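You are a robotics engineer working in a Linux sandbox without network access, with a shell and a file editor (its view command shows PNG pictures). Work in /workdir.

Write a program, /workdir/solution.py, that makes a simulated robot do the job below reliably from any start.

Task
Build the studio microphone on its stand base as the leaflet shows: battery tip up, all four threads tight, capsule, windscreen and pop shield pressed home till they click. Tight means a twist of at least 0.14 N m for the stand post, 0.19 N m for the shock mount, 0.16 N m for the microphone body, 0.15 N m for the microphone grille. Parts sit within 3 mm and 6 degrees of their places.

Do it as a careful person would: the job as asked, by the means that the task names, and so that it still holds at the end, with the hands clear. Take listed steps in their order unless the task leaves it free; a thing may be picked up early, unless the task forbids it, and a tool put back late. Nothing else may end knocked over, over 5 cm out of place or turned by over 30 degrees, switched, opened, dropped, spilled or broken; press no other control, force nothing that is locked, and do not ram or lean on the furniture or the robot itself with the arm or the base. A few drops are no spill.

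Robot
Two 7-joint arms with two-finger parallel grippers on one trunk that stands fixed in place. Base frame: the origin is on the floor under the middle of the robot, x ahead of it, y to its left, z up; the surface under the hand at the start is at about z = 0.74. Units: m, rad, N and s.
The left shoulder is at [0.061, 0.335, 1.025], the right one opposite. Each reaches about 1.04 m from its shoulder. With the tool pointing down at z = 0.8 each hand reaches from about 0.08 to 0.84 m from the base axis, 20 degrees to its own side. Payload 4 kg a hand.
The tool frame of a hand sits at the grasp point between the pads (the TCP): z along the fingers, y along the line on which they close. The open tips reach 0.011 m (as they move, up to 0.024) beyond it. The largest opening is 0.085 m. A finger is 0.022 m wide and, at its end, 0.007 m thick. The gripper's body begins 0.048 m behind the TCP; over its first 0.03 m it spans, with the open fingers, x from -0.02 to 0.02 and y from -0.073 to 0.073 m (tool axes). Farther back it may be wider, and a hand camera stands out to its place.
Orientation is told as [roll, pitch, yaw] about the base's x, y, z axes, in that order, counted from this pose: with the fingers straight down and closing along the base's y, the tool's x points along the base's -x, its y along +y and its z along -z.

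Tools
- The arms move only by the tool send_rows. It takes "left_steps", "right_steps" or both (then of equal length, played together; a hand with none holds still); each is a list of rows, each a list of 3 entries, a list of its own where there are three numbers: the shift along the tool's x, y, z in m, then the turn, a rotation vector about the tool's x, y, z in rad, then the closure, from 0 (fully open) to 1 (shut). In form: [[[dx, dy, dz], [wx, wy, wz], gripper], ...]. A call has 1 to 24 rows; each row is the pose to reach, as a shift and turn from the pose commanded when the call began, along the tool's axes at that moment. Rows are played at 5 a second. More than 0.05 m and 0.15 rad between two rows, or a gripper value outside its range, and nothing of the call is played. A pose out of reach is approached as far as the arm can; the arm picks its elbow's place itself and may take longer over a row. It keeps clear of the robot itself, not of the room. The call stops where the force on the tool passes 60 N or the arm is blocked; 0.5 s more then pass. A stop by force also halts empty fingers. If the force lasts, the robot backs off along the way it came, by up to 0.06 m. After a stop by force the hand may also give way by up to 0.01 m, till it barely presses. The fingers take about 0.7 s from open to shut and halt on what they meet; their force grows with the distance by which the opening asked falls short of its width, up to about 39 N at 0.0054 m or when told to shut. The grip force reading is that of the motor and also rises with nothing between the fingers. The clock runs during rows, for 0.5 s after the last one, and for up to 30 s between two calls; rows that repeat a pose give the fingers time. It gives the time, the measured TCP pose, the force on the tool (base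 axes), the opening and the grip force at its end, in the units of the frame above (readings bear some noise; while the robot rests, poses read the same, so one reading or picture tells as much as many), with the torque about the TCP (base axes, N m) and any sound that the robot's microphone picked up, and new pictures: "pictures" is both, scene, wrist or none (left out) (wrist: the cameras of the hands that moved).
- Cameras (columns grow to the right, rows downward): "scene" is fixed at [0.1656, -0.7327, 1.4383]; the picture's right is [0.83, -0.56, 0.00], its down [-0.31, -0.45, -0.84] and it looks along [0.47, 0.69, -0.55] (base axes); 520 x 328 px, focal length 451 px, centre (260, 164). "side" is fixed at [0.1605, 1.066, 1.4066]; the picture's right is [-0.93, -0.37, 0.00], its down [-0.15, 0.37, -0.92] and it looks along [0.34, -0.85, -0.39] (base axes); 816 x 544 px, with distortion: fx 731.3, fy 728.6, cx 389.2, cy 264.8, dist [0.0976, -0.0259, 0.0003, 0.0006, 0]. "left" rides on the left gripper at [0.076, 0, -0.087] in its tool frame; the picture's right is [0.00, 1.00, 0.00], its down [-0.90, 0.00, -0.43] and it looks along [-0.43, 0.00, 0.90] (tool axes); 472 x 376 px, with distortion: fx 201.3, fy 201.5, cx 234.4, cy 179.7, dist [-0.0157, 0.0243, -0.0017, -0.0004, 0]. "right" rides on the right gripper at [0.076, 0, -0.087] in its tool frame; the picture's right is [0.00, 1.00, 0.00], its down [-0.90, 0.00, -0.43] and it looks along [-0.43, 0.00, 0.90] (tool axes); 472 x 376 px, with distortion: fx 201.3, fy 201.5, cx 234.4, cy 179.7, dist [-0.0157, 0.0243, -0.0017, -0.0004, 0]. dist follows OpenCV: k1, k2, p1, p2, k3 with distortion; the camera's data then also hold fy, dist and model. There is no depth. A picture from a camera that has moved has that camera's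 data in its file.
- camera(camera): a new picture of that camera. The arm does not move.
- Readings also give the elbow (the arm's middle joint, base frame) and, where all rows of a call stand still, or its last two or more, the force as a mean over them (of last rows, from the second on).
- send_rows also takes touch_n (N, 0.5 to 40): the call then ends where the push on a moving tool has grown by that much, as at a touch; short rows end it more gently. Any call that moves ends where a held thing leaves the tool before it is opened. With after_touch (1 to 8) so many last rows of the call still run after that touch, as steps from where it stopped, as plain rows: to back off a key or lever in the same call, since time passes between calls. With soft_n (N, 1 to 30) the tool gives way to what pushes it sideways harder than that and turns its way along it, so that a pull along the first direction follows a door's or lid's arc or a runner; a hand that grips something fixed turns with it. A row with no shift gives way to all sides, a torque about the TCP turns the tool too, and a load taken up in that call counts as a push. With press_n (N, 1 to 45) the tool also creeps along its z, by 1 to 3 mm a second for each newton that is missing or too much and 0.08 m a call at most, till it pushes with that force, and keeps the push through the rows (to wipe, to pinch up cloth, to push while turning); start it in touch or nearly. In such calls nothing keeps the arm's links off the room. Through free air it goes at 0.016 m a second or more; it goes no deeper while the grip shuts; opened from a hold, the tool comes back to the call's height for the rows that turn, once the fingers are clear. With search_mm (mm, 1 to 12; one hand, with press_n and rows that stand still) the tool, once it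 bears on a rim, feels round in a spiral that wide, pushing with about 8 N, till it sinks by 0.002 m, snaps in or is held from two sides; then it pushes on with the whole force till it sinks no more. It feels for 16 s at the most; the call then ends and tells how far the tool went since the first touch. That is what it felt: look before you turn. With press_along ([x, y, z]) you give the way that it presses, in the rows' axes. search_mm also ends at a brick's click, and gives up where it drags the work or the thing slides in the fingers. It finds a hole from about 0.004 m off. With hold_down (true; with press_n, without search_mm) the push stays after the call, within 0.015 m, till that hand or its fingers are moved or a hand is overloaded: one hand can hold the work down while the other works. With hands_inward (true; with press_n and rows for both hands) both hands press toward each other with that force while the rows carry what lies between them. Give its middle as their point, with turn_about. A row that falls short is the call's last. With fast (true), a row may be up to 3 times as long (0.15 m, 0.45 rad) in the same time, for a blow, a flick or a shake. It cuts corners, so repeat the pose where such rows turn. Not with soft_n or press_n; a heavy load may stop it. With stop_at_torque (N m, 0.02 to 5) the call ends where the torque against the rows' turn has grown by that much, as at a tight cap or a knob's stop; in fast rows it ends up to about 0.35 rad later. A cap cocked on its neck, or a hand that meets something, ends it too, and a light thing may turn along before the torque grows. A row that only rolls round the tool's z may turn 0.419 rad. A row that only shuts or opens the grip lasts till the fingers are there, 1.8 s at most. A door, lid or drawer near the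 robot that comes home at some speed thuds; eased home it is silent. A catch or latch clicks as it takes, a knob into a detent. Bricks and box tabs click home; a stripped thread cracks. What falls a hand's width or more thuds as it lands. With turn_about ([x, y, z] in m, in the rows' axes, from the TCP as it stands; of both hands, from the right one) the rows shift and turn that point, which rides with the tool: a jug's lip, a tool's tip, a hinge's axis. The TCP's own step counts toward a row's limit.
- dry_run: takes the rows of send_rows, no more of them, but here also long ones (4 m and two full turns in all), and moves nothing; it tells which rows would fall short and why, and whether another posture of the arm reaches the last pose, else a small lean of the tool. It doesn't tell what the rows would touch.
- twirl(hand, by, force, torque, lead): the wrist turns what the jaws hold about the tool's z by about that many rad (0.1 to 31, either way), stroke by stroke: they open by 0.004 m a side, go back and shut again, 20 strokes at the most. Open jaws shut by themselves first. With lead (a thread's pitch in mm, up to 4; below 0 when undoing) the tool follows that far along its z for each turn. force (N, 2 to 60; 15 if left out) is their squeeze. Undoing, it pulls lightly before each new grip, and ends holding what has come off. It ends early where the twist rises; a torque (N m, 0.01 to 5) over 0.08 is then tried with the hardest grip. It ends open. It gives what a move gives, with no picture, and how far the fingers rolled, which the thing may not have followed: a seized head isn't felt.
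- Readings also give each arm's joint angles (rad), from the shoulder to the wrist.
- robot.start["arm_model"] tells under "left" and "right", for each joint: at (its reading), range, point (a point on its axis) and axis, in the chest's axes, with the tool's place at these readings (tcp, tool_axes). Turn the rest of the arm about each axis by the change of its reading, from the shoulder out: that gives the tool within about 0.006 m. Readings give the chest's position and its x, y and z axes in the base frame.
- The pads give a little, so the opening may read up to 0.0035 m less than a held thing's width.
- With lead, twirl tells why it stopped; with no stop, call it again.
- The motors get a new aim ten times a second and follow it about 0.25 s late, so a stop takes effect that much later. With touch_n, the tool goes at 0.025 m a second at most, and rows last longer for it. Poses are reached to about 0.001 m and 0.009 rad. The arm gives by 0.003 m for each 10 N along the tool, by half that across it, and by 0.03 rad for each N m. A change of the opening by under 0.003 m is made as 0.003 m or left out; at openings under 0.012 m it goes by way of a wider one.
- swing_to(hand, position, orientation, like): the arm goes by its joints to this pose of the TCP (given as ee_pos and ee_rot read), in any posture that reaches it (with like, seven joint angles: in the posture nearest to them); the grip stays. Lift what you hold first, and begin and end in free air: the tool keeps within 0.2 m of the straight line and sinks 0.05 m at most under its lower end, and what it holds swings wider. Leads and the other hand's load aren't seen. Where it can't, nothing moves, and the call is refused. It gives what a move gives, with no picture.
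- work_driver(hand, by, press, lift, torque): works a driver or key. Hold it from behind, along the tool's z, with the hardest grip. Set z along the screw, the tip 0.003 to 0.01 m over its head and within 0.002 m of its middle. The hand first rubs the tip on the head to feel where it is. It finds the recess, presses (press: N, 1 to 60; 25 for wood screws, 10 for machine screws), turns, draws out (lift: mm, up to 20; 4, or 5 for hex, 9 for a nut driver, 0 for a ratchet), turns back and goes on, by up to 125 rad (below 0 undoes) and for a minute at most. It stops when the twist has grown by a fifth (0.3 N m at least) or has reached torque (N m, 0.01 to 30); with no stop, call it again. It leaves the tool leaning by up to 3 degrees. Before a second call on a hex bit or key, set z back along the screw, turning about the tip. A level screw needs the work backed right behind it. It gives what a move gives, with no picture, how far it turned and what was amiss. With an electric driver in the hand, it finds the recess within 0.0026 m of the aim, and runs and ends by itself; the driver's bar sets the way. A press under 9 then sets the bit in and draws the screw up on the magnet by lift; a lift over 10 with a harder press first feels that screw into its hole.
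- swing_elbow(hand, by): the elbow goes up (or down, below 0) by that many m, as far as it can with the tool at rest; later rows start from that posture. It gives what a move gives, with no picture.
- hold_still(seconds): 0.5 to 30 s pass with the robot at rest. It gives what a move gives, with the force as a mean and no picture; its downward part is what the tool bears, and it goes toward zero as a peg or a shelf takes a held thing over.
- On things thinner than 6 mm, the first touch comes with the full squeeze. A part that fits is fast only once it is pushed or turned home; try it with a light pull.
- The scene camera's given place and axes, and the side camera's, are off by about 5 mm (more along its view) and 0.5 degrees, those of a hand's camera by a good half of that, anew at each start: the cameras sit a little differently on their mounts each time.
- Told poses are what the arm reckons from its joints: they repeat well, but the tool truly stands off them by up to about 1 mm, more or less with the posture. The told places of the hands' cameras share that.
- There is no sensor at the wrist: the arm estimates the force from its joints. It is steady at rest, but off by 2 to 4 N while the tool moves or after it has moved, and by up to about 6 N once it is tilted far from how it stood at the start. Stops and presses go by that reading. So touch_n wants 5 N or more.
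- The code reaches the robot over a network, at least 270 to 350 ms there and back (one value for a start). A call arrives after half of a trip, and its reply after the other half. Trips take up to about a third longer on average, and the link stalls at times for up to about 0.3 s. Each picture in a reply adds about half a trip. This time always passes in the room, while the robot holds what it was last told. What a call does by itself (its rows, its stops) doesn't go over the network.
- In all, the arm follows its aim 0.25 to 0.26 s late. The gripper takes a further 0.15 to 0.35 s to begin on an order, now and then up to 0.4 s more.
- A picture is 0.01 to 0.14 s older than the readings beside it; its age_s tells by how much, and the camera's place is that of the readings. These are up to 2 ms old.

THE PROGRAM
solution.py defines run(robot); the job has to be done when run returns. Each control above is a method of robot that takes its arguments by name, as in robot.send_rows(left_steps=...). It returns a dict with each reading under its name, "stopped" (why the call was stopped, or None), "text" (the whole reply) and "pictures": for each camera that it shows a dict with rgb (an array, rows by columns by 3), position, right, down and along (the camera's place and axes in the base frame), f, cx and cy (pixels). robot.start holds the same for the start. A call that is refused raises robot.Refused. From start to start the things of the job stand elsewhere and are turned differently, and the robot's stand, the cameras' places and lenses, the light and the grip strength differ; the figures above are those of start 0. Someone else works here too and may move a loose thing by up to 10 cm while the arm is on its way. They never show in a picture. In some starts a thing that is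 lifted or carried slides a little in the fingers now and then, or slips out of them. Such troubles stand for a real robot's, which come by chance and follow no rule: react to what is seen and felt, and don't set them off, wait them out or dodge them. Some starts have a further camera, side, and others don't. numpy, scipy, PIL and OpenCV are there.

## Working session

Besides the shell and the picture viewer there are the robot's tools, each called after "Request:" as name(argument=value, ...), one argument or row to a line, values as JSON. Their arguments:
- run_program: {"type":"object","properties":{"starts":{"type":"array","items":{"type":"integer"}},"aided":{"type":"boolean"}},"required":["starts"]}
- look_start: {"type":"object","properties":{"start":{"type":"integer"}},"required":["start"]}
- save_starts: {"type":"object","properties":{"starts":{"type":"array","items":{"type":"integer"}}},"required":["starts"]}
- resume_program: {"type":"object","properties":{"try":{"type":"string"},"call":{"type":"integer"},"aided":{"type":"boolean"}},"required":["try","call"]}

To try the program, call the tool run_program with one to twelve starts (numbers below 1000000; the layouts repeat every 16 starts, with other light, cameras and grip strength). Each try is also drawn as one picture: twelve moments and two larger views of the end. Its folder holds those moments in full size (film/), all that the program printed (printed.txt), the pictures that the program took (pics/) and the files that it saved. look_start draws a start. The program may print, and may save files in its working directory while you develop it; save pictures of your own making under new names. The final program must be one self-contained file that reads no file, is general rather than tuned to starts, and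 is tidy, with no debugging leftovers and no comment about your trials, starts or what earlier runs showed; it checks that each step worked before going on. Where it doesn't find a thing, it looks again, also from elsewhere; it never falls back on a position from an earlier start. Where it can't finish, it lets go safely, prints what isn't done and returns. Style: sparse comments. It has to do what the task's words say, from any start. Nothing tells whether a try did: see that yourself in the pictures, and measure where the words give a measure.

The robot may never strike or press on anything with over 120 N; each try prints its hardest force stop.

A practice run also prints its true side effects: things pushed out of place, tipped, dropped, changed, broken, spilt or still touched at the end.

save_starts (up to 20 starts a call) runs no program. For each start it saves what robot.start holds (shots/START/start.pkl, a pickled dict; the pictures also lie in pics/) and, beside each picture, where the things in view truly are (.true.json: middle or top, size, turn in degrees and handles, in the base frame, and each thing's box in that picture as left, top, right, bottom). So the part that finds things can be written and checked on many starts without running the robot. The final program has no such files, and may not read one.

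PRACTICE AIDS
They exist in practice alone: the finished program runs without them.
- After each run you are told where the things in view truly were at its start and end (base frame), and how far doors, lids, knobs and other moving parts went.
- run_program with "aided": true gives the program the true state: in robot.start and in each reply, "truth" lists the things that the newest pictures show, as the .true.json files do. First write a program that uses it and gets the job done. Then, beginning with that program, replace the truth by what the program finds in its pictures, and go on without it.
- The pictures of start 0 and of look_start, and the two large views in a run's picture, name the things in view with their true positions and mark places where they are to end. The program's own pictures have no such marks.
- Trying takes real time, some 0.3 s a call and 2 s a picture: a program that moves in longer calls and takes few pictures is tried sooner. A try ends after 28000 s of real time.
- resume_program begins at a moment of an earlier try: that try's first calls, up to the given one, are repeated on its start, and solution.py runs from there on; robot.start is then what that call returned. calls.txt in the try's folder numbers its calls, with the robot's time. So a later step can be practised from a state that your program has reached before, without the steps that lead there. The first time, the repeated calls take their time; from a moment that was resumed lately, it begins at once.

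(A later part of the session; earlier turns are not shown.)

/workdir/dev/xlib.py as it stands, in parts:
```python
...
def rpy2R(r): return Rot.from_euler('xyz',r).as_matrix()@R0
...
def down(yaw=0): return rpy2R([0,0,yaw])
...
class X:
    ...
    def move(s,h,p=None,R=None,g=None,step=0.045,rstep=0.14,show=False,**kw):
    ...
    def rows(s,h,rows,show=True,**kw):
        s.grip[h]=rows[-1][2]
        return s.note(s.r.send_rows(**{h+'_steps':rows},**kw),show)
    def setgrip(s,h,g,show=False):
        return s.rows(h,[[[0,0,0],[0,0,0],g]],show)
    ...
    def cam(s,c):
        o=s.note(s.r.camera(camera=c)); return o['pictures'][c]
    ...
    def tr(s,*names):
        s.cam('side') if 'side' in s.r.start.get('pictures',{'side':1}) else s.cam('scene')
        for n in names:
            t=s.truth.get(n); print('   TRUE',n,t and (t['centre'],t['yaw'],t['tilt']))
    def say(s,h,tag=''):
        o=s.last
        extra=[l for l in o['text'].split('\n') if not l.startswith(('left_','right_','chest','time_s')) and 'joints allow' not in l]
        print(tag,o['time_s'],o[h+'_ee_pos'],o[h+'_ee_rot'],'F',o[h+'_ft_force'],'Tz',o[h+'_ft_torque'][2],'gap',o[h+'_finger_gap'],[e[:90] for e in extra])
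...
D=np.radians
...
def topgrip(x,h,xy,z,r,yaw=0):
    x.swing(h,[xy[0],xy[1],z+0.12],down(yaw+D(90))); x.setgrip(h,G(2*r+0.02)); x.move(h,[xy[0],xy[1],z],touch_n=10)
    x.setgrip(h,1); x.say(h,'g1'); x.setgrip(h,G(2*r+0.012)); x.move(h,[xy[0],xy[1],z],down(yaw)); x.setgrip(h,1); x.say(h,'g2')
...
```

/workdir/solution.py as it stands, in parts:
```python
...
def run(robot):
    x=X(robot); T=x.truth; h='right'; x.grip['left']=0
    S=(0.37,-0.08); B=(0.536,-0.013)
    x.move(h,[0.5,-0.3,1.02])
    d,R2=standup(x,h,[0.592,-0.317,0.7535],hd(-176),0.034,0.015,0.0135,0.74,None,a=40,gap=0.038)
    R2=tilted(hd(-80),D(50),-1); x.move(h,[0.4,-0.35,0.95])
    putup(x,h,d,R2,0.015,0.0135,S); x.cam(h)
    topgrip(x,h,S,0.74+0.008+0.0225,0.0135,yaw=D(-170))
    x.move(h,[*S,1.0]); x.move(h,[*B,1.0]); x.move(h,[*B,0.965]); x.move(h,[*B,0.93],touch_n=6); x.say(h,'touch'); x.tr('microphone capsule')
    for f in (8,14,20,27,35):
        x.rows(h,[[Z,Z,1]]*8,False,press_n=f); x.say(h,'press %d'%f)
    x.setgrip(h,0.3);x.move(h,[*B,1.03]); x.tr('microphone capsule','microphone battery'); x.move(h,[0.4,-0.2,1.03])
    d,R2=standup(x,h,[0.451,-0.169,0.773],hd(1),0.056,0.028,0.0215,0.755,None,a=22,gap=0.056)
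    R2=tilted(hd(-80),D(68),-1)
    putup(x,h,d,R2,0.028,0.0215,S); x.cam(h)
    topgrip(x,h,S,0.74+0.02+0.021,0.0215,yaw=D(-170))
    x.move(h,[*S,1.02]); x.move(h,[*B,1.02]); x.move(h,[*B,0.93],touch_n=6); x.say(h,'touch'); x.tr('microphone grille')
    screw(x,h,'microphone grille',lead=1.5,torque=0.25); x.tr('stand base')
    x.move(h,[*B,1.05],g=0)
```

Request:
resume_program(
  try="014_start10",
  call=161,
  aided=true,
)

```text
start 10: the program crashed; ended at 692 s after 11 calls; force stops 0; side effects: mc capsule is still touched; picture: runs/015_start10/film.png
truly, at the start (base frame, m): stand base middle [0.535, -0.015, 0.77], turned -89.0 degrees; microphone battery middle [0.47, -0.278, 0.777], turned 0.0 degrees; stand post middle [0.464, 0.078, 0.763], turned -83.0 degrees; shock mount middle [0.507, 0.253, 0.769], turned -22.0 degrees; microphone body middle [0.645, 0.207, 0.774], turned -24.0 degrees; microphone capsule middle [0.592, -0.317, 0.753], turned -86.0 degrees; microphone grille middle [0.451, -0.169, 0.773], turned -179.0 degrees; foam windscreen middle [0.57, -0.18, 0.779], turned -172.0 degrees; pop shield middle [0.569, 0.213, 0.861], turned -89.0 degrees
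truly, at the end (base frame, m): stand base middle [0.536, -0.013, 0.77], turned -94.0 degrees; microphone battery middle [0.536, -0.013, 0.904], turned 1.0 degrees; stand post middle [0.536, -0.013, 0.804], turned 165.0 degrees; shock mount middle [0.536, -0.013, 0.837], turned -28.0 degrees; microphone body middle [0.536, -0.013, 0.876], turned -102.0 degrees; microphone capsule middle [0.448, -0.344, 0.912], turned -85.0 degrees; microphone grille middle [0.451, -0.169, 0.773], turned -179.0 degrees; foam windscreen middle [0.57, -0.18, 0.779], turned -172.0 degrees; pop shield middle [0.396, 0.5, 0.752], turned -90.0 degrees; tuner box middle [0.383, -0.478, 0.749], turned -3.0 degrees; album middle [0.498, -0.505, 0.748], turned -95.0 degrees; plectrum tin middle [0.278, -0.48, 0.748], turned -84.0 degrees; mailer left inner wall middle [0.363, -0.576, 0.741], turned to 0.0 degrees (shut 90.0, open 0.0); blue plug middle [0.504, 0.397, 0.747], turned -90.0 degrees; mailer left wall top middle [0.363, -0.61, 0.741], turned to 0.0 degrees (shut 90.0, open 0.0); blue plug middle [0.504, 0.437, 0.747], turned -90.0 degrees
truly, parts that move: mailer left inner wall turns from 90 (shut) to 0 (open) degrees: 0 at the start, 0 to 0 on the way, 0 at the end; mailer left outer wall turns from 90 (shut) to 0 (open) degrees: 0 at the start, 0 to 0 on the way, 0 at the end; mailer left wall top turns from 90 (shut) to 0 (open) degrees: 0 at the start, 0 to 0 on the way, 0 at the end
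at 684.9 [0.5822, -0.3174, 0.7766] [0.004, -0.698, 0.066] F [-2.3, -3.8, 3.5] Tz 0.22 gap 0.0381 ['stopped in row 1 (right hand): the force on the tool changed by as much as was asked; the ']
grip 686.3 [0.5822, -0.3173, 0.777] [0.002, -0.698, 0.068] F [-0.3, -3.3, 2.4] Tz 0.26 gap 0.0263 []
Traceback (most recent call last):
  File "solution.py", line 9, in run
    putup(x,h,d,R2,0.015,0.0135,S); x.cam(h)
    ~~~~~^^^^^^^^^^^^^^^^^^^^^^^^^
  File "/workdir/dev/xlib.py", line 78, in putup
    x.swing(h,q+[0,0,0.1],R2); x.say(h,'swung')
    ~~~~~~~^^^^^^^^^^^^^^^^^^
  File "/workdir/dev/xlib.py", line 125, in _sw
    o=s.note(s.r.swing_to(hand=h,position=list(map(float,p)),orientation=R2rpy(R).tolist(),like=q.tolist()))
             ~~~~~~~~~~~~^^^^^^^^^^^^^^^^^^^^^^^^^^^^^^^^^^^^^^^^^^^^^^^^^^^^^^^^^^^^^^^^^^^^^^^^^^^^^^^^^^
Refused: it found no way there; nothing moved
```

```bash
cd /workdir; sed -i 's/    x.swing(h,q+\[0,0,0.1\],R2); x.say(h,.swung.)/    x.move(h,[0.45,-0.25,0.95],down(D(-80))); x.move(h,q+[0,0,0.1],R2)/' dev/xlib.py; sed -i 's/; x.move(h,\[0.4,-0.35,0.95\])//; s/gap=0.038/gap=0.032/' solution.py
```

```text
(no output)
```

Request:
resume_program(
  try="014_start10",
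  call=161,
  aided=true,
)

```text
start 10: the program ran to its end; ended at 915 s after 73 calls; force stops 0; side effects: none; picture: runs/016_start10/film.png
truly, at the start (base frame, m): stand base middle [0.535, -0.015, 0.77], turned -89.0 degrees; microphone battery middle [0.47, -0.278, 0.777], turned 0.0 degrees; stand post middle [0.464, 0.078, 0.763], turned -83.0 degrees; shock mount middle [0.507, 0.253, 0.769], turned -22.0 degrees; microphone body middle [0.645, 0.207, 0.774], turned -24.0 degrees; microphone capsule middle [0.592, -0.317, 0.753], turned -86.0 degrees; microphone grille middle [0.451, -0.169, 0.773], turned -179.0 degrees; foam windscreen middle [0.57, -0.18, 0.779], turned -172.0 degrees; pop shield middle [0.569, 0.213, 0.861], turned -89.0 degrees
truly, at the end (base frame, m): stand base middle [0.536, -0.013, 0.77], turned -94.0 degrees; microphone battery middle [0.536, -0.013, 0.904], turned 1.0 degrees; stand post middle [0.536, -0.013, 0.804], turned 164.0 degrees; shock mount middle [0.536, -0.013, 0.837], turned -28.0 degrees; microphone body middle [0.536, -0.013, 0.876], turned -102.0 degrees; microphone grille middle [0.536, -0.013, 0.935], turned -80.0 degrees; foam windscreen middle [0.57, -0.18, 0.779], turned -172.0 degrees; pop shield middle [0.396, 0.5, 0.752], turned -90.0 degrees; leaflet middle [0.796, -0.01, 0.885], turned -89.0 degrees; blue plug middle [0.504, 0.397, 0.747], turned -90.0 degrees; blue plug middle [0.504, 0.437, 0.747], turned -90.0 degrees; microphone board middle [0.712, -0.012, 0.754], turned -89.0 degrees; yellow plug middle [0.489, 0.481, 0.747], turned -90.0 degrees; yellow plug middle [0.489, 0.521, 0.747], turned -90.0 degrees; blue patch lead middle [0.624, 0.417,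 0.743]; yellow patch lead middle [0.609, 0.501, 0.743]
truly, parts that move: mailer left lid wing turns from 90 (shut) to 0 (open) degrees: 0 at the start, 0 to 0 on the way, 0 at the end; mailer left inner wall turns from 90 (shut) to 0 (open) degrees: 0 at the start, 0 to 0 on the way, 0 at the end; mailer left back ear turns from 90 (shut) to 0 (open) degrees: 0 at the start, 0 to 0 on the way, 0 at the end
 the force on the tool changed by as much as was asked; the ']
   TRUE microphone capsule ([0.536, -0.013, 0.933], -135.0, 0)
press 8 731.4 [0.536, -0.0127, 0.9462] [-0.003, 0.002, -2.967] F [-2.0, -1.0, 7.6] Tz -0.07 gap 0.0263 []
press 14 733.8 [0.5362, -0.0127, 0.9461] [-0.003, 0.004, -2.967] F [-3.5, -1.8, 13.4] Tz -0.09 gap 0.0263 []
press 20 736.2 [0.5362, -0.0126, 0.946] [-0.005, 0.006, -2.967] F [-5.1, -2.8, 19.5] Tz -0.08 gap 0.0263 []
press 27 738.6 [0.536, -0.0129, 0.945] [-0.005, 0.009, -2.967] F [-7.6, -4.3, 26.8] Tz -0.1 gap 0.0263 ['heard: snap']
press 35 741.0 [0.537, -0.0129, 0.9413] [-0.007, 0.016, -2.967] F [-9.2, -5.4, 33.7] Tz -0.08 gap 0.0263 []
   TRUE microphone capsule ([0.536, -0.013, 0.932], -133.0, 0)
   TRUE microphone battery ([0.536, -0.013, 0.904], 1.0, 0)
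at 754.8 [0.4558, -0.1688, 0.7841] [0.002, -0.382, -3.129] F [2.5, -0.1, 0.9] Tz -0.02 gap 0.0563 []
grip 756.7 [0.4553, -0.1687, 0.7839] [0.002, -0.382, -3.129] F [2.0, 0.0, 1.7] Tz -0.02 gap 0.042 []
touch 767.3 [0.3723, -0.0902, 0.7761] [0.005, 1.187, -1.391] F [1.1, -2.6, 3.8] Tz 0.01 gap 0.042 ['stopped in row 1 (right hand): the force on the tool changed by as much as was asked; the ']
   expected z 0.7720036951011302
up 770.7 [0.3715, -0.0896, 0.8725] [0.005, 1.185, -1.393] F [2.0, -3.3, 3.2] Tz 0.03 gap 0.0633 []
g1 786.0 [0.3702, -0.0804, 0.7812] [0.0, 0.003, -1.398] F [1.0, -1.8, 1.2] Tz -0.1 gap 0.0428 []
g2 792.5 [0.37, -0.0807, 0.7813] [0.0, -0.003, -2.964] F [-0.3, 0.1, 0.1] Tz -0.14 gap 0.0428 []
touch 800.1 [0.5359, -0.0133, 0.9509] [0.002, -0.004, -2.964] F [0.0, -2.0, 2.5] Tz -0.13 gap 0.0428 ['stopped in row 2 (right hand): the force on the tool changed by as much as was asked; the ']
   TRUE microphone grille ([0.536, -0.013, 0.938], -80.0, 0)
twirl 834.3 [0.5355, -0.013, 0.9501] [0.002, -0.004, -2.965] F [-1.8, -2.8, 0.6] Tz -0.09 gap 0.0633 ['fingers rolled: 6.283', 'strokes: 4']
   TRUE microphone grille ([0.536, -0.013, 0.937], -80.0, 0)
twirl 868.9 [0.5367, -0.013, 0.9495] [-0.009, -0.01, -2.96] F [-1.2, -1.8, 1.5] Tz -0.15 gap 0.0633 ['fingers rolled: 6.283', 'strokes: 4']
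   TRUE microphone grille ([0.536, -0.013, 0.936], -80.0, 0)
twirl 912.5 [0.537, -0.0127, 0.9498] [-0.002, -0.007, -2.969] F [-0.9, -0.5, 1.9] Tz -0.12 gap 0.0633 ['fingers rolled: 5.952', 'strokes: 5', 'stopped: the twist at the wrist rose to the torque asked for']
   TRUE microphone grille ([0.536, -0.013, 0.935], -80.0, 0)
   TRUE stand base ([0.536, -0.013, 0.77], -94.0, 0)
```

```bash
cd /workdir; tail -1 runs/016_start10/calls.txt
cat > solution.py <<'EOF'
import sys; sys.path.insert(0,'/workdir/dev')
from xlib import *
def run(robot):
    x=X(robot); T=x.truth; h='right'; x.grip['left']=0
    B=(0.536,-0.013)
    x.move(h,[*B,0.95],down(D(-170))); x.setgrip(h,1); x.say(h,'hold')
    x.rows(h,[[Z,Z,1]]*3,False); t0=x.last[h+'_ft_torque'][2]
    out=[]
    for i in range(24):
        x.rows(h,[[Z,[0,0,0.006],1]]*3,False); out.append((round(x.last[h+'_ee_rot'][2],3),round(x.last[h+'_ft_torque'][2]-t0,2)))
    print(out); x.tr('microphone grille','stand base')
    x.setgrip(h,0); x.say(h,'open'); x.move(h,[*B,1.05]); x.move(h,[0.57,-0.18,1.05])
    topgrip(x,h,(0.57,-0.18),0.752+0.02+0.02,0.0285,yaw=D(-170)); x.cam(h)
    x.move(h,[0.57,-0.18,1.03]); x.move(h,[*B,1.03]); x.cam(h); x.move(h,[*B,0.94],touch_n=6); x.say(h,'touch'); x.tr('foam windscreen')
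    x.setgrip(h,0); x.move(h,[*B,1.03]); x.setgrip(h,1); x.move(h,[*B,0.96],touch_n=6); x.say(h,'tip');x.tr('foam windscreen')
    for f in (8,14,20,27,35):
        x.rows(h,[[Z,Z,1]]*8,False,press_n=f); x.say(h,'press %d'%f)
    x.move(h,[*B,1.05]); x.tr('foam windscreen')
EOF
```

```text
234 914.8 s send_rows
```

Request:
resume_program(
  try="016_start10",
  call=234,
  aided=true,
)

```text
start 10: the program ran to its end; ended at 1011 s after 57 calls; force stops 0; side effects: none; picture: runs/017_start10/film.png
truly, at the start (base frame, m): stand base middle [0.535, -0.015, 0.77], turned -89.0 degrees; microphone battery middle [0.47, -0.278, 0.777], turned 0.0 degrees; stand post middle [0.464, 0.078, 0.763], turned -83.0 degrees; shock mount middle [0.507, 0.253, 0.769], turned -22.0 degrees; microphone body middle [0.645, 0.207, 0.774], turned -24.0 degrees; microphone capsule middle [0.592, -0.317, 0.753], turned -86.0 degrees; microphone grille middle [0.451, -0.169, 0.773], turned -179.0 degrees; foam windscreen middle [0.57, -0.18, 0.779], turned -172.0 degrees; pop shield middle [0.569, 0.213, 0.861], turned -89.0 degrees
truly, at the end (base frame, m): stand base middle [0.536, -0.013, 0.77], turned -94.0 degrees; microphone battery middle [0.536, -0.013, 0.904], turned 0.0 degrees; stand post middle [0.536, -0.013, 0.804], turned 163.0 degrees; shock mount middle [0.536, -0.013, 0.837], turned -29.0 degrees; microphone body middle [0.536, -0.013, 0.876], turned -103.0 degrees; microphone capsule middle [0.536, -0.013, 0.932], turned -134.0 degrees; microphone grille middle [0.536, -0.013, 0.935], turned -81.0 degrees; foam windscreen middle [0.536, -0.013, 0.946], turned -170.0 degrees; pop shield middle [0.396, 0.5, 0.752], turned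 -90.0 degrees; leaflet middle [0.796, -0.01, 0.885], turned -89.0 degrees; microphone board middle [0.712, -0.012, 0.754], turned -89.0 degrees; blue plug middle [0.504, 0.397, 0.747], turned -90.0 degrees; blue plug middle [0.504, 0.437, 0.747], turned -90.0 degrees; yellow plug middle [0.489, 0.481, 0.747], turned -90.0 degrees; yellow plug middle [0.489, 0.521, 0.747], turned -90.0 degrees; blue patch lead middle [0.624, 0.417, 0.743]
truly, parts that move: mailer left lid wing turns from 90 (shut) to 0 (open) degrees: 0 at the start, 0 to 0 on the way, 0 at the end; mailer left inner wall turns from 90 (shut) to 0 (open) degrees: 0 at the start, 0 to 0 on the way, 0 at the end; mailer left back ear turns from 90 (shut) to 0 (open) degrees: 0 at the start, 0 to 0 on the way, 0 at the end
hold 917.7 [0.5353, -0.0131, 0.9503] [0.001, 0.002, -2.964] F [-0.2, 1.0, 1.0] Tz -0.16 gap 0.0428 []
[(-2.969, 0.16), (-2.969, 0.14), (-2.972, 0.2), (-2.974, 0.23), (-2.986, 0.2), (-2.988, 0.23), (-2.995, 0.37), (-2.995, 0.54), (-2.997, 0.53), (-2.999, 0.74), (-3.002, 0.77), (-3.011, 0.88), (-3.012, 0.81), (-3.019, 0.9), (-3.026, 0.92), (-3.028, 0.87), (-3.033, 0.94), (-3.037, 0.95), (-3.043, 0.89), (-3.051, 0.91), (-3.056, 0.88), (-3.063, 0.97), (-3.068, 0.97), (-3.073, 1.02)]
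   TRUE microphone grille ([0.536, -0.013, 0.935], -82.0, 0)
   TRUE stand base ([0.536, -0.013, 0.77], -94.0, 0)
open 954.8 [0.5362, -0.0126, 0.9496] [0.002, -0.002, -3.107] F [0.4, -0.5, -0.3] Tz -0.18 gap 0.0851 []
g1 973.9 [0.5705, -0.1802, 0.793] [-0.002, -0.002, -1.395] F [1.2, -2.0, 2.1] Tz -0.28 gap 0.0319 []
g2 980.8 [0.5702, -0.1794, 0.792] [0.0, 0.003, -2.967] F [-1.0, -0.1, 5.9] Tz -0.15 gap 0.0347 []
touch 987.8 [0.536, -0.0126, 1.0005] [0.002, 0.003, -2.967] F [0.6, -0.9, 0.0] Tz -0.23 gap 0.0529 ['stopped in row 2 (right hand): the force on the tool changed by as much as was asked; the ']
   TRUE foam windscreen ([0.537, -0.013, 0.991], -170.0, 0)
tip 996.8 [0.5365, -0.013, 0.9976] [0.002, 0.002, -2.967] F [0.1, -0.6, 1.2] Tz -0.13 gap 0.0 ['heard: snap', 'stopped in row 2 (right hand): the force on the tool changed by as much as was asked; the ']
   TRUE foam windscreen ([0.536, -0.013, 0.946], -170.0, 0)
press 8 999.6 [0.5368, -0.0129, 0.9976] [0.0, 0.005, -2.967] F [-0.2, -0.9, 8.7] Tz -0.12 gap 0.0 []
press 14 1002.0 [0.5365, -0.0128, 0.9975] [-0.002, 0.007, -2.967] F [0.2, -0.9, 13.5] Tz -0.09 gap 0.0 []
press 20 1004.5 [0.5369, -0.0127, 0.9974] [-0.004, 0.009, -2.967] F [-1.6, -1.7, 20.6] Tz -0.1 gap 0.0 []
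press 27 1006.9 [0.5367, -0.0126, 0.9974] [-0.007, 0.011, -2.967] F [-1.3, -1.6, 27.3] Tz -0.11 gap 0.0 []
press 35 1009.3 [0.5369, -0.0127, 0.9973] [-0.009, 0.013, -2.967] F [-2.6, -1.5, 34.4] Tz -0.12 gap 0.0 []
   TRUE foam windscreen ([0.536, -0.013, 0.946], -170.0, 0)
```

```bash
cd /workdir
cat > solution.py <<'EOF'
import sys; sys.path.insert(0,'/workdir/dev')
from xlib import *
def run(robot):
    x=X(robot)
    for h,s in(('right',-1),('left',1)):
        x.move(h,[0.4,0.33*s,1.1],down(D(30*s)),g=0)
    for h,s in(('right',-1),('left',1)):
        for px,py,pitch,yaw in((0.43,0.26,0,15),(0.47,0.02,0,0),(0.62,0.08,-12,0),(0.62,0.3,-12,20)):
            x.move(h,[px,py*s,1.02],rpy2R([0,D(pitch),D(yaw*s)])); x.rows(h,[[Z,Z,0]],False,pictures='wrist')
        x.move(h,[0.4,0.36*s,1.1],down(D(30*s)))
EOF
```

```text
(no output)
```

Request:
run_program(
  starts=[0,1,2,3,4,5,6,7],
)

```text
start 0: the program ran to its end; ended at 38 s after 20 calls; force stops 0; side effects: none; picture: runs/018_start0/film.png
truly, at the start (base frame, m): stand base middle [0.546, 0.045, 0.766], turned 112.0 degrees; microphone battery middle [0.737, 0.115, 0.777], turned -111.0 degrees; stand post middle [0.628, -0.08, 0.763], turned -160.0 degrees; shock mount middle [0.741, -0.021, 0.769], turned -29.0 degrees; microphone body middle [0.74, 0.228, 0.774], turned -103.0 degrees; microphone capsule middle [0.745, -0.155, 0.765], turned 79.0 degrees; microphone grille middle [0.776, -0.377, 0.762], turned 82.0 degrees; foam windscreen middle [0.643, -0.208, 0.779], turned -98.0 degrees; pop shield middle [0.687, 0.265, 0.861], turned -89.0 degrees
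truly, at the end (base frame, m): stand base middle [0.546, 0.045, 0.766], turned 112.0 degrees; microphone battery middle [0.737, 0.115, 0.777], turned -111.0 degrees; stand post middle [0.628, -0.08, 0.763], turned -160.0 degrees; shock mount middle [0.741, -0.021, 0.769], turned -29.0 degrees; microphone body middle [0.74, 0.228, 0.774], turned -103.0 degrees; microphone capsule middle [0.745, -0.155, 0.765], turned 79.0 degrees; microphone grille middle [0.776, -0.377, 0.762], turned 82.0 degrees; foam windscreen middle [0.643, -0.208, 0.779], turned -98.0 degrees; pop shield middle [0.687, 0.265, 0.861], turned -89.0 degrees; plectrum tin middle [0.378, -0.38, 0.748], turned -84.0 degrees; tuner box middle [0.483, -0.378, 0.749], turned -3.0 degrees; mailer left inner wall middle [0.463, -0.476, 0.741], turned to 0.0 degrees (shut 90.0, open 0.0); mailer left wall top middle [0.463, -0.51, 0.741], turned to 0.0 degrees (shut 90.0, open 0.0); album middle [0.598, -0.405, 0.748], turned -95.0 degrees; mailer left front ear middle [0.366, -0.55, 0.741], turned to -0.0 degrees (shut 90.0, open 0.0); mailer left outer wall middle [0.463, -0.545, 0.741], turned to 0.0 degrees (shut 90.0, open 0.0)
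truly, parts that move: mailer left inner wall turns from 90 (shut) to 0 (open) degrees: 0 at the start, 0 to 0 on the way, 0 at the end; mailer left wall top turns from 90 (shut) to 0 (open) degrees: 0 at the start, 0 to 0 on the way, 0 at the end; mailer left front ear turns from 90 (shut) to 0 (open) degrees: -0 at the start, -0 to -0 on the way, -0 at the end; mailer left outer wall turns from 90 (shut) to 0 (open) degrees: 0 at the start, 0 to 0 on the way, 0 at the end; mailer left back ear turns from 90 (shut) to 0 (open) degrees: 0 at the start, 0 to 0 on the way, 0 at the end; mailer left lid wing turns from 90 (shut) to 0 (open) degrees: 0 at the start, 0 to 0 on the way, 0 at the end

start 1: the program ran to its end; ended at 33 s after 20 calls; force stops 0; side effects: none; picture: runs/018_start1/film.png
truly, at the start (base frame, m): stand base middle [0.439, -0.067, 0.766], turned 90.0 degrees; microphone battery middle [0.634, -0.224, 0.777], turned -107.0 degrees; stand post middle [0.487, -0.21, 0.763], turned -105.0 degrees; shock mount middle [0.656, 0.231, 0.769], turned -46.0 degrees; microphone body middle [0.644, 0.14, 0.774], turned 38.0 degrees; microphone capsule middle [0.59, -0.054, 0.765], turned -100.0 degrees; microphone grille middle [0.611, -0.134, 0.774], turned 131.0 degrees; foam windscreen middle [0.532, -0.301, 0.779], turned -5.0 degrees; pop shield middle [0.576, 0.184, 0.861], turned -91.0 degrees; tuner box middle [0.383, -0.478, 0.749], turned -3.0 degrees; album middle [0.498, -0.505, 0.748], turned -95.0 degrees; plectrum tin middle [0.278, -0.48, 0.748], turned -84.0 degrees
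truly, at the end (base frame, m): stand base middle [0.439, -0.067, 0.766], turned 90.0 degrees; microphone battery middle [0.634, -0.224, 0.777], turned -107.0 degrees; stand post middle [0.487, -0.21, 0.763], turned -105.0 degrees; shock mount middle [0.656, 0.231, 0.769], turned -46.0 degrees; microphone body middle [0.644, 0.14, 0.774], turned 38.0 degrees; microphone capsule middle [0.59, -0.054, 0.765], turned -100.0 degrees; microphone grille middle [0.611, -0.134, 0.774], turned 131.0 degrees; foam windscreen middle [0.532, -0.301, 0.779], turned -5.0 degrees; pop shield middle [0.576, 0.184, 0.861], turned -91.0 degrees; tuner box middle [0.383, -0.478, 0.749], turned -3.0 degrees; blue plug middle [0.504, 0.397, 0.747], turned -90.0 degrees; blue plug middle [0.504, 0.437, 0.747], turned -90.0 degrees; yellow plug middle [0.489, 0.481, 0.747], turned -90.0 degrees; plectrum tin middle [0.278, -0.48, 0.748], turned -84.0 degrees; album middle [0.498, -0.505, 0.748], turned -95.0 degrees; yellow plug middle [0.489, 0.521, 0.747], turned -90.0 degrees
truly, parts that move: mailer left inner wall turns from 90 (shut) to 0 (open) degrees: 0 at the start, 0 to 0 on the way, 0 at the end; mailer left wall top turns from 90 (shut) to 0 (open) degrees: 0 at the start, 0 to 0 on the way, 0 at the end

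start 2: the program ran to its end; ended at 38 s after 20 calls; force stops 0; side effects: none; picture: runs/018_start2/film.png
truly, at the start (base frame, m): stand base middle [0.635, -0.015, 0.77], turned -90.0 degrees; microphone battery middle [0.761, -0.122, 0.777], turned -109.0 degrees; stand post middle [0.736, 0.133, 0.763], turned -93.0 degrees; shock mount middle [0.571, 0.149, 0.769], turned -117.0 degrees; microphone body middle [0.756, 0.207, 0.774], turned -149.0 degrees; microphone capsule middle [0.74, -0.258, 0.765], turned -145.0 degrees; microphone grille middle [0.677, -0.126, 0.774], turned -56.0 degrees; foam windscreen middle [0.556, -0.292, 0.776], turned -7.0 degrees; pop shield middle [0.673, 0.213, 0.861], turned -90.0 degrees; blue plug middle [0.604, 0.397, 0.747], turned -90.0 degrees; blue plug middle [0.604, 0.437, 0.747], turned -90.0 degrees; yellow plug middle [0.589, 0.481, 0.747], turned -90.0 degrees; yellow plug middle [0.589, 0.521, 0.747], turned -90.0 degrees; blue patch lead middle [0.724, 0.417, 0.743]
truly, at the end (base frame, m): stand base middle [0.635, -0.015, 0.77], turned -90.0 degrees; microphone battery middle [0.761, -0.122, 0.777], turned -109.0 degrees; stand post middle [0.736, 0.133, 0.763], turned -93.0 degrees; shock mount middle [0.571, 0.149, 0.769], turned -117.0 degrees; microphone body middle [0.756, 0.207, 0.774], turned -149.0 degrees; microphone capsule middle [0.74, -0.258, 0.765], turned -145.0 degrees; microphone grille middle [0.677, -0.126, 0.774], turned -56.0 degrees; foam windscreen middle [0.556, -0.292, 0.776], turned -7.0 degrees; pop shield middle [0.673, 0.213, 0.861], turned -90.0 degrees; plectrum tin middle [0.378, -0.48, 0.748], turned -84.0 degrees; tuner box middle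 [0.483, -0.478, 0.749], turned -3.0 degrees; blue plug middle [0.604, 0.397, 0.747], turned -90.0 degrees; blue plug middle [0.604, 0.437, 0.747], turned -90.0 degrees; yellow plug middle [0.589, 0.481, 0.747], turned -90.0 degrees; mailer left inner wall middle [0.463, -0.576, 0.741], turned to 0.0 degrees (shut 90.0, open 0.0); album middle [0.598, -0.505, 0.748], turned -95.0 degrees
truly, parts that move: mailer left inner wall turns from 90 (shut) to 0 (open) degrees: 0 at the start, 0 to 0 on the way, 0 at the end; mailer left wall top turns from 90 (shut) to 0 (open) degrees: 0 at the start, 0 to 0 on the way, 0 at the end

start 3: the program ran to its end; ended at 36 s after 20 calls; force stops 0; side effects: none; picture: runs/018_start3/film.png
truly, at the start (base frame, m): stand base middle [0.524, -0.137, 0.77], turned 110.0 degrees; microphone battery middle [0.652, -0.279, 0.777], turned -73.0 degrees; stand post middle [0.664, -0.06, 0.763], turned -143.0 degrees; shock mount middle [0.469, 0.096, 0.769], turned 177.0 degrees; microphone body middle [0.668, 0.032, 0.774], turned 67.0 degrees; microphone capsule middle [0.534, -0.382, 0.765], turned -171.0 degrees; microphone grille middle [0.332, -0.364, 0.762], turned -21.0 degrees; foam windscreen middle [0.621, -0.371, 0.779], turned -112.0 degrees; pop shield middle [0.593, 0.082, 0.861], turned -91.0 degrees; blue plug middle [0.504, 0.297, 0.747], turned -90.0 degrees; blue plug middle [0.504, 0.337, 0.747], turned -90.0 degrees
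truly, at the end (base frame, m): stand base middle [0.524, -0.137, 0.77], turned 110.0 degrees; microphone battery middle [0.652, -0.279, 0.777], turned -73.0 degrees; stand post middle [0.664, -0.06, 0.763], turned -143.0 degrees; shock mount middle [0.469, 0.096, 0.769], turned 177.0 degrees; microphone body middle [0.668, 0.032, 0.774], turned 67.0 degrees; microphone capsule middle [0.534, -0.382, 0.765], turned -171.0 degrees; microphone grille middle [0.332, -0.364, 0.762], turned -21.0 degrees; foam windscreen middle [0.621, -0.371, 0.779], turned -112.0 degrees; pop shield middle [0.593, 0.082, 0.861], turned -91.0 degrees; yellow plug middle [0.489, 0.381, 0.747], turned -90.0 degrees; blue plug middle [0.504, 0.337, 0.747], turned -90.0 degrees; yellow plug middle [0.489, 0.421, 0.747], turned -90.0 degrees; blue plug middle [0.504, 0.297, 0.747], turned -90.0 degrees; tuner box middle [0.383, -0.578, 0.749], turned -3.0 degrees; yellow patch lead middle [0.609, 0.402, 0.743]; blue patch lead middle [0.624, 0.317, 0.743]

start 4: the program ran to its end; ended at 38 s after 20 calls; force stops 0; side effects: none; picture: runs/018_start4/film.png
truly, at the start (base frame, m): stand base middle [0.507, 0.076, 0.768], turned 67.0 degrees; microphone battery middle [0.665, 0.13, 0.777], turned -170.0 degrees; stand post middle [0.692, 0.286, 0.763], turned -63.0 degrees; shock mount middle [0.535, 0.274, 0.769], turned 18.0 degrees; microphone body middle [0.662, 0.058, 0.774], turned -100.0 degrees; microphone capsule middle [0.543, -0.181, 0.765], turned -61.0 degrees; microphone grille middle [0.689, -0.14, 0.774], turned 110.0 degrees; foam windscreen middle [0.664, -0.025, 0.779], turned -136.0 degrees; pop shield middle [0.642, 0.299, 0.861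], turned -93.0 degrees
truly, at the end (base frame, m): stand base middle [0.507, 0.076, 0.768], turned 67.0 degrees; microphone battery middle [0.665, 0.13, 0.777], turned -170.0 degrees; stand post middle [0.692, 0.286, 0.763], turned -63.0 degrees; shock mount middle [0.535, 0.274, 0.769], turned 18.0 degrees; microphone body middle [0.662, 0.058, 0.774], turned -100.0 degrees; microphone capsule middle [0.543, -0.181, 0.765], turned -61.0 degrees; microphone grille middle [0.689, -0.14, 0.774], turned 110.0 degrees; foam windscreen middle [0.664, -0.025, 0.779], turned -136.0 degrees; pop shield middle [0.642, 0.299, 0.861], turned -93.0 degrees; tuner box middle [0.433, -0.378, 0.749], turned -3.0 degrees; plectrum tin middle [0.328, -0.38, 0.748], turned -84.0 degrees; mailer left inner wall middle [0.413, -0.476, 0.741], turned to 0.0 degrees (shut 90.0, open 0.0); album middle [0.548, -0.405, 0.748], turned -95.0 degrees; mailer left wall top middle [0.413, -0.51, 0.741], turned to 0.0 degrees (shut 90.0, open 0.0); mailer left outer wall middle [0.413, -0.545, 0.741], turned to 0.0 degrees (shut 90.0, open 0.0); blue plug middle [0.554, 0.497, 0.747], turned -90.0 degrees
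truly, parts that move: mailer left inner wall turns from 90 (shut) to 0 (open) degrees: 0 at the start, 0 to 0 on the way, 0 at the end; mailer left wall top turns from 90 (shut) to 0 (open) degrees: 0 at the start, 0 to 0 on the way, 0 at the end; mailer left outer wall turns from 90 (shut) to 0 (open) degrees: 0 at the start, 0 to 0 on the way, 0 at the end; mailer left front ear turns from 90 (shut) to 0 (open) degrees: -0 at the start, -0 to -0 on the way, -0 at the end; mailer left back ear turns from 90 (shut) to 0 (open) degrees: 0 at the start, 0 to 0 on the way, 0 at the end; mailer left lid wing turns from 90 (shut) to 0 (open) degrees: 0 at the start, 0 to 0 on the way, 0 at the end

start 5: the program ran to its end; ended at 36 s after 20 calls; force stops 0; side effects: none; picture: runs/018_start5/film.png
truly, at the start (base frame, m): stand base middle [0.534, 0.026, 0.77], turned -90.0 degrees; microphone battery middle [0.482, -0.175, 0.777], turned 98.0 degrees; stand post middle [0.45, 0.295, 0.763], turned -114.0 degrees; shock mount middle [0.51, 0.289, 0.769], turned -91.0 degrees; microphone body middle [0.642, 0.21, 0.774], turned 36.0 degrees; microphone capsule middle [0.406, -0.135, 0.753], turned -148.0 degrees; microphone grille middle [0.466, -0.309, 0.768], turned -93.0 degrees; foam windscreen middle [0.603, -0.111, 0.779], turned 18.0 degrees; pop shield middle [0.571, 0.254, 0.861], turned -90.0 degrees
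truly, at the end (base frame, m): stand base middle [0.534, 0.026, 0.77], turned -90.0 degrees; microphone battery middle [0.482, -0.175, 0.777], turned 98.0 degrees; stand post middle [0.45, 0.295, 0.763], turned -114.0 degrees; shock mount middle [0.51, 0.289, 0.769], turned -91.0 degrees; microphone body middle [0.642, 0.21, 0.774], turned 36.0 degrees; microphone capsule middle [0.406, -0.135, 0.753], turned -148.0 degrees; microphone grille middle [0.466, -0.309, 0.768], turned -93.0 degrees; foam windscreen middle [0.603, -0.111, 0.779], turned 18.0 degrees; pop shield middle [0.571, 0.254, 0.861], turned -90.0 degrees; tuner box middle [0.383, -0.378, 0.749], turned -3.0 degrees; album middle [0.498, -0.405, 0.748], turned -95.0 degrees; plectrum tin middle [0.278, -0.38, 0.748], turned -84.0 degrees; mailer left inner wall middle [0.363, -0.476, 0.741], turned to 0.0 degrees (shut 90.0, open 0.0); mailer left wall top middle [0.363, -0.51, 0.741], turned to 0.0 degrees (shut 90.0, open 0.0); blue plug middle [0.504, 0.497, 0.747], turned -90.0 degrees; mailer left outer wall middle [0.363, -0.545, 0.741], turned to 0.0 degrees (shut 90.0, open 0.0)
truly, parts that move: mailer left inner wall turns from 90 (shut) to 0 (open) degrees: 0 at the start, 0 to 0 on the way, 0 at the end; mailer left wall top turns from 90 (shut) to 0 (open) degrees: 0 at the start, 0 to 0 on the way, 0 at the end; mailer left outer wall turns from 90 (shut) to 0 (open) degrees: 0 at the start, 0 to 0 on the way, 0 at the end; mailer left back ear turns from 90 (shut) to 0 (open) degrees: 0 at the start, 0 to 0 on the way, 0 at the end; mailer left lid wing turns from 90 (shut) to 0 (open) degrees: 0 at the start, 0 to 0 on the way, 0 at the end

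start 6: the program ran to its end; ended at 35 s after 20 calls; force stops 0; side effects: none; picture: runs/018_start6/film.png
truly, at the start (base frame, m): stand base middle [0.517, -0.128, 0.77], turned -164.0 degrees; microphone battery middle [0.52, -0.268, 0.777], turned 16.0 degrees; stand post middle [0.476, 0.155, 0.763], turned -126.0 degrees; shock mount middle [0.63, 0.119, 0.769], turned 65.0 degrees; microphone body middle [0.453, 0.088, 0.774], turned -132.0 degrees; microphone capsule middle [0.469, -0.278, 0.765], turned -142.0 degrees; microphone grille middle [0.65, -0.065, 0.774], turned 165.0 degrees; foam windscreen middle [0.646, -0.316, 0.779], turned 28.0 degrees; pop shield middle [0.561, 0.13, 0.861], turned -87.0 degrees
truly, at the end (base frame, m): stand base middle [0.517, -0.128, 0.77], turned -164.0 degrees; microphone battery middle [0.52, -0.268, 0.777], turned 16.0 degrees; stand post middle [0.476, 0.155, 0.763], turned -126.0 degrees; shock mount middle [0.63, 0.119, 0.769], turned 65.0 degrees; microphone body middle [0.453, 0.088, 0.774], turned -132.0 degrees; microphone capsule middle [0.469, -0.278, 0.765], turned -142.0 degrees; microphone grille middle [0.65, -0.065, 0.774], turned 165.0 degrees; foam windscreen middle [0.646, -0.316, 0.779], turned 28.0 degrees; pop shield middle [0.561, 0.13, 0.861], turned -87.0 degrees; tuner box middle [0.383, -0.478, 0.749], turned -3.0 degrees; blue plug middle [0.504, 0.397, 0.747], turned -90.0 degrees; blue plug middle [0.504, 0.437, 0.747], turned -90.0 degrees; yellow plug middle [0.489, 0.481, 0.747], turned -90.0 degrees; plectrum tin middle [0.278, -0.48, 0.748], turned -84.0 degrees; album middle [0.498, -0.505, 0.748], turned -95.0 degrees; yellow plug middle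 [0.489, 0.521, 0.747], turned -90.0 degrees
truly, parts that move: mailer left inner wall turns from 90 (shut) to 0 (open) degrees: 0 at the start, 0 to 0 on the way, 0 at the end

start 7: the program ran to its end; ended at 36 s after 20 calls; force stops 0; side effects: none; picture: runs/018_start7/film.png
truly, at the start (base frame, m): stand base middle [0.579, -0.103, 0.768], turned -4.0 degrees; microphone battery middle [0.753, 0.016, 0.777], turned 77.0 degrees; stand post middle [0.629, -0.262, 0.763], turned 99.0 degrees; shock mount middle [0.584, 0.136, 0.769], turned 48.0 degrees; microphone body middle [0.768, -0.178, 0.774], turned -150.0 degrees; microphone capsule middle [0.793, -0.053, 0.765], turned 1.0 degrees; microphone grille middle [0.494, -0.459, 0.762], turned 63.0 degrees; foam windscreen middle [0.751, -0.321, 0.779], turned -134.0 degrees; pop shield middle [0.695, 0.119, 0.861], turned -90.0 degrees; tuner box middle [0.483, -0.578, 0.749], turned -3.0 degrees; plectrum tin middle [0.378, -0.58, 0.748], turned -84.0 degrees
truly, at the end (base frame, m): stand base middle [0.579, -0.103, 0.768], turned -4.0 degrees; microphone battery middle [0.753, 0.016, 0.777], turned 77.0 degrees; stand post middle [0.629, -0.262, 0.763], turned 99.0 degrees; shock mount middle [0.584, 0.136, 0.769], turned 48.0 degrees; microphone body middle [0.768, -0.178, 0.774], turned -150.0 degrees; microphone capsule middle [0.793, -0.053, 0.765], turned 1.0 degrees; microphone grille middle [0.494, -0.459, 0.762], turned 63.0 degrees; foam windscreen middle [0.751, -0.321, 0.779], turned -134.0 degrees; pop shield middle [0.695, 0.119, 0.861], turned -90.0 degrees; yellow plug middle [0.589, 0.381, 0.747], turned -90.0 degrees; yellow plug middle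 [0.589, 0.421, 0.747], turned -90.0 degrees; blue plug middle [0.604, 0.337, 0.747], turned -90.0 degrees; plectrum tin middle [0.378, -0.58, 0.748], turned -84.0 degrees; blue plug middle [0.604, 0.297, 0.747], turned -90.0 degrees; tuner box middle [0.483, -0.578, 0.749], turned -3.0 degrees
```

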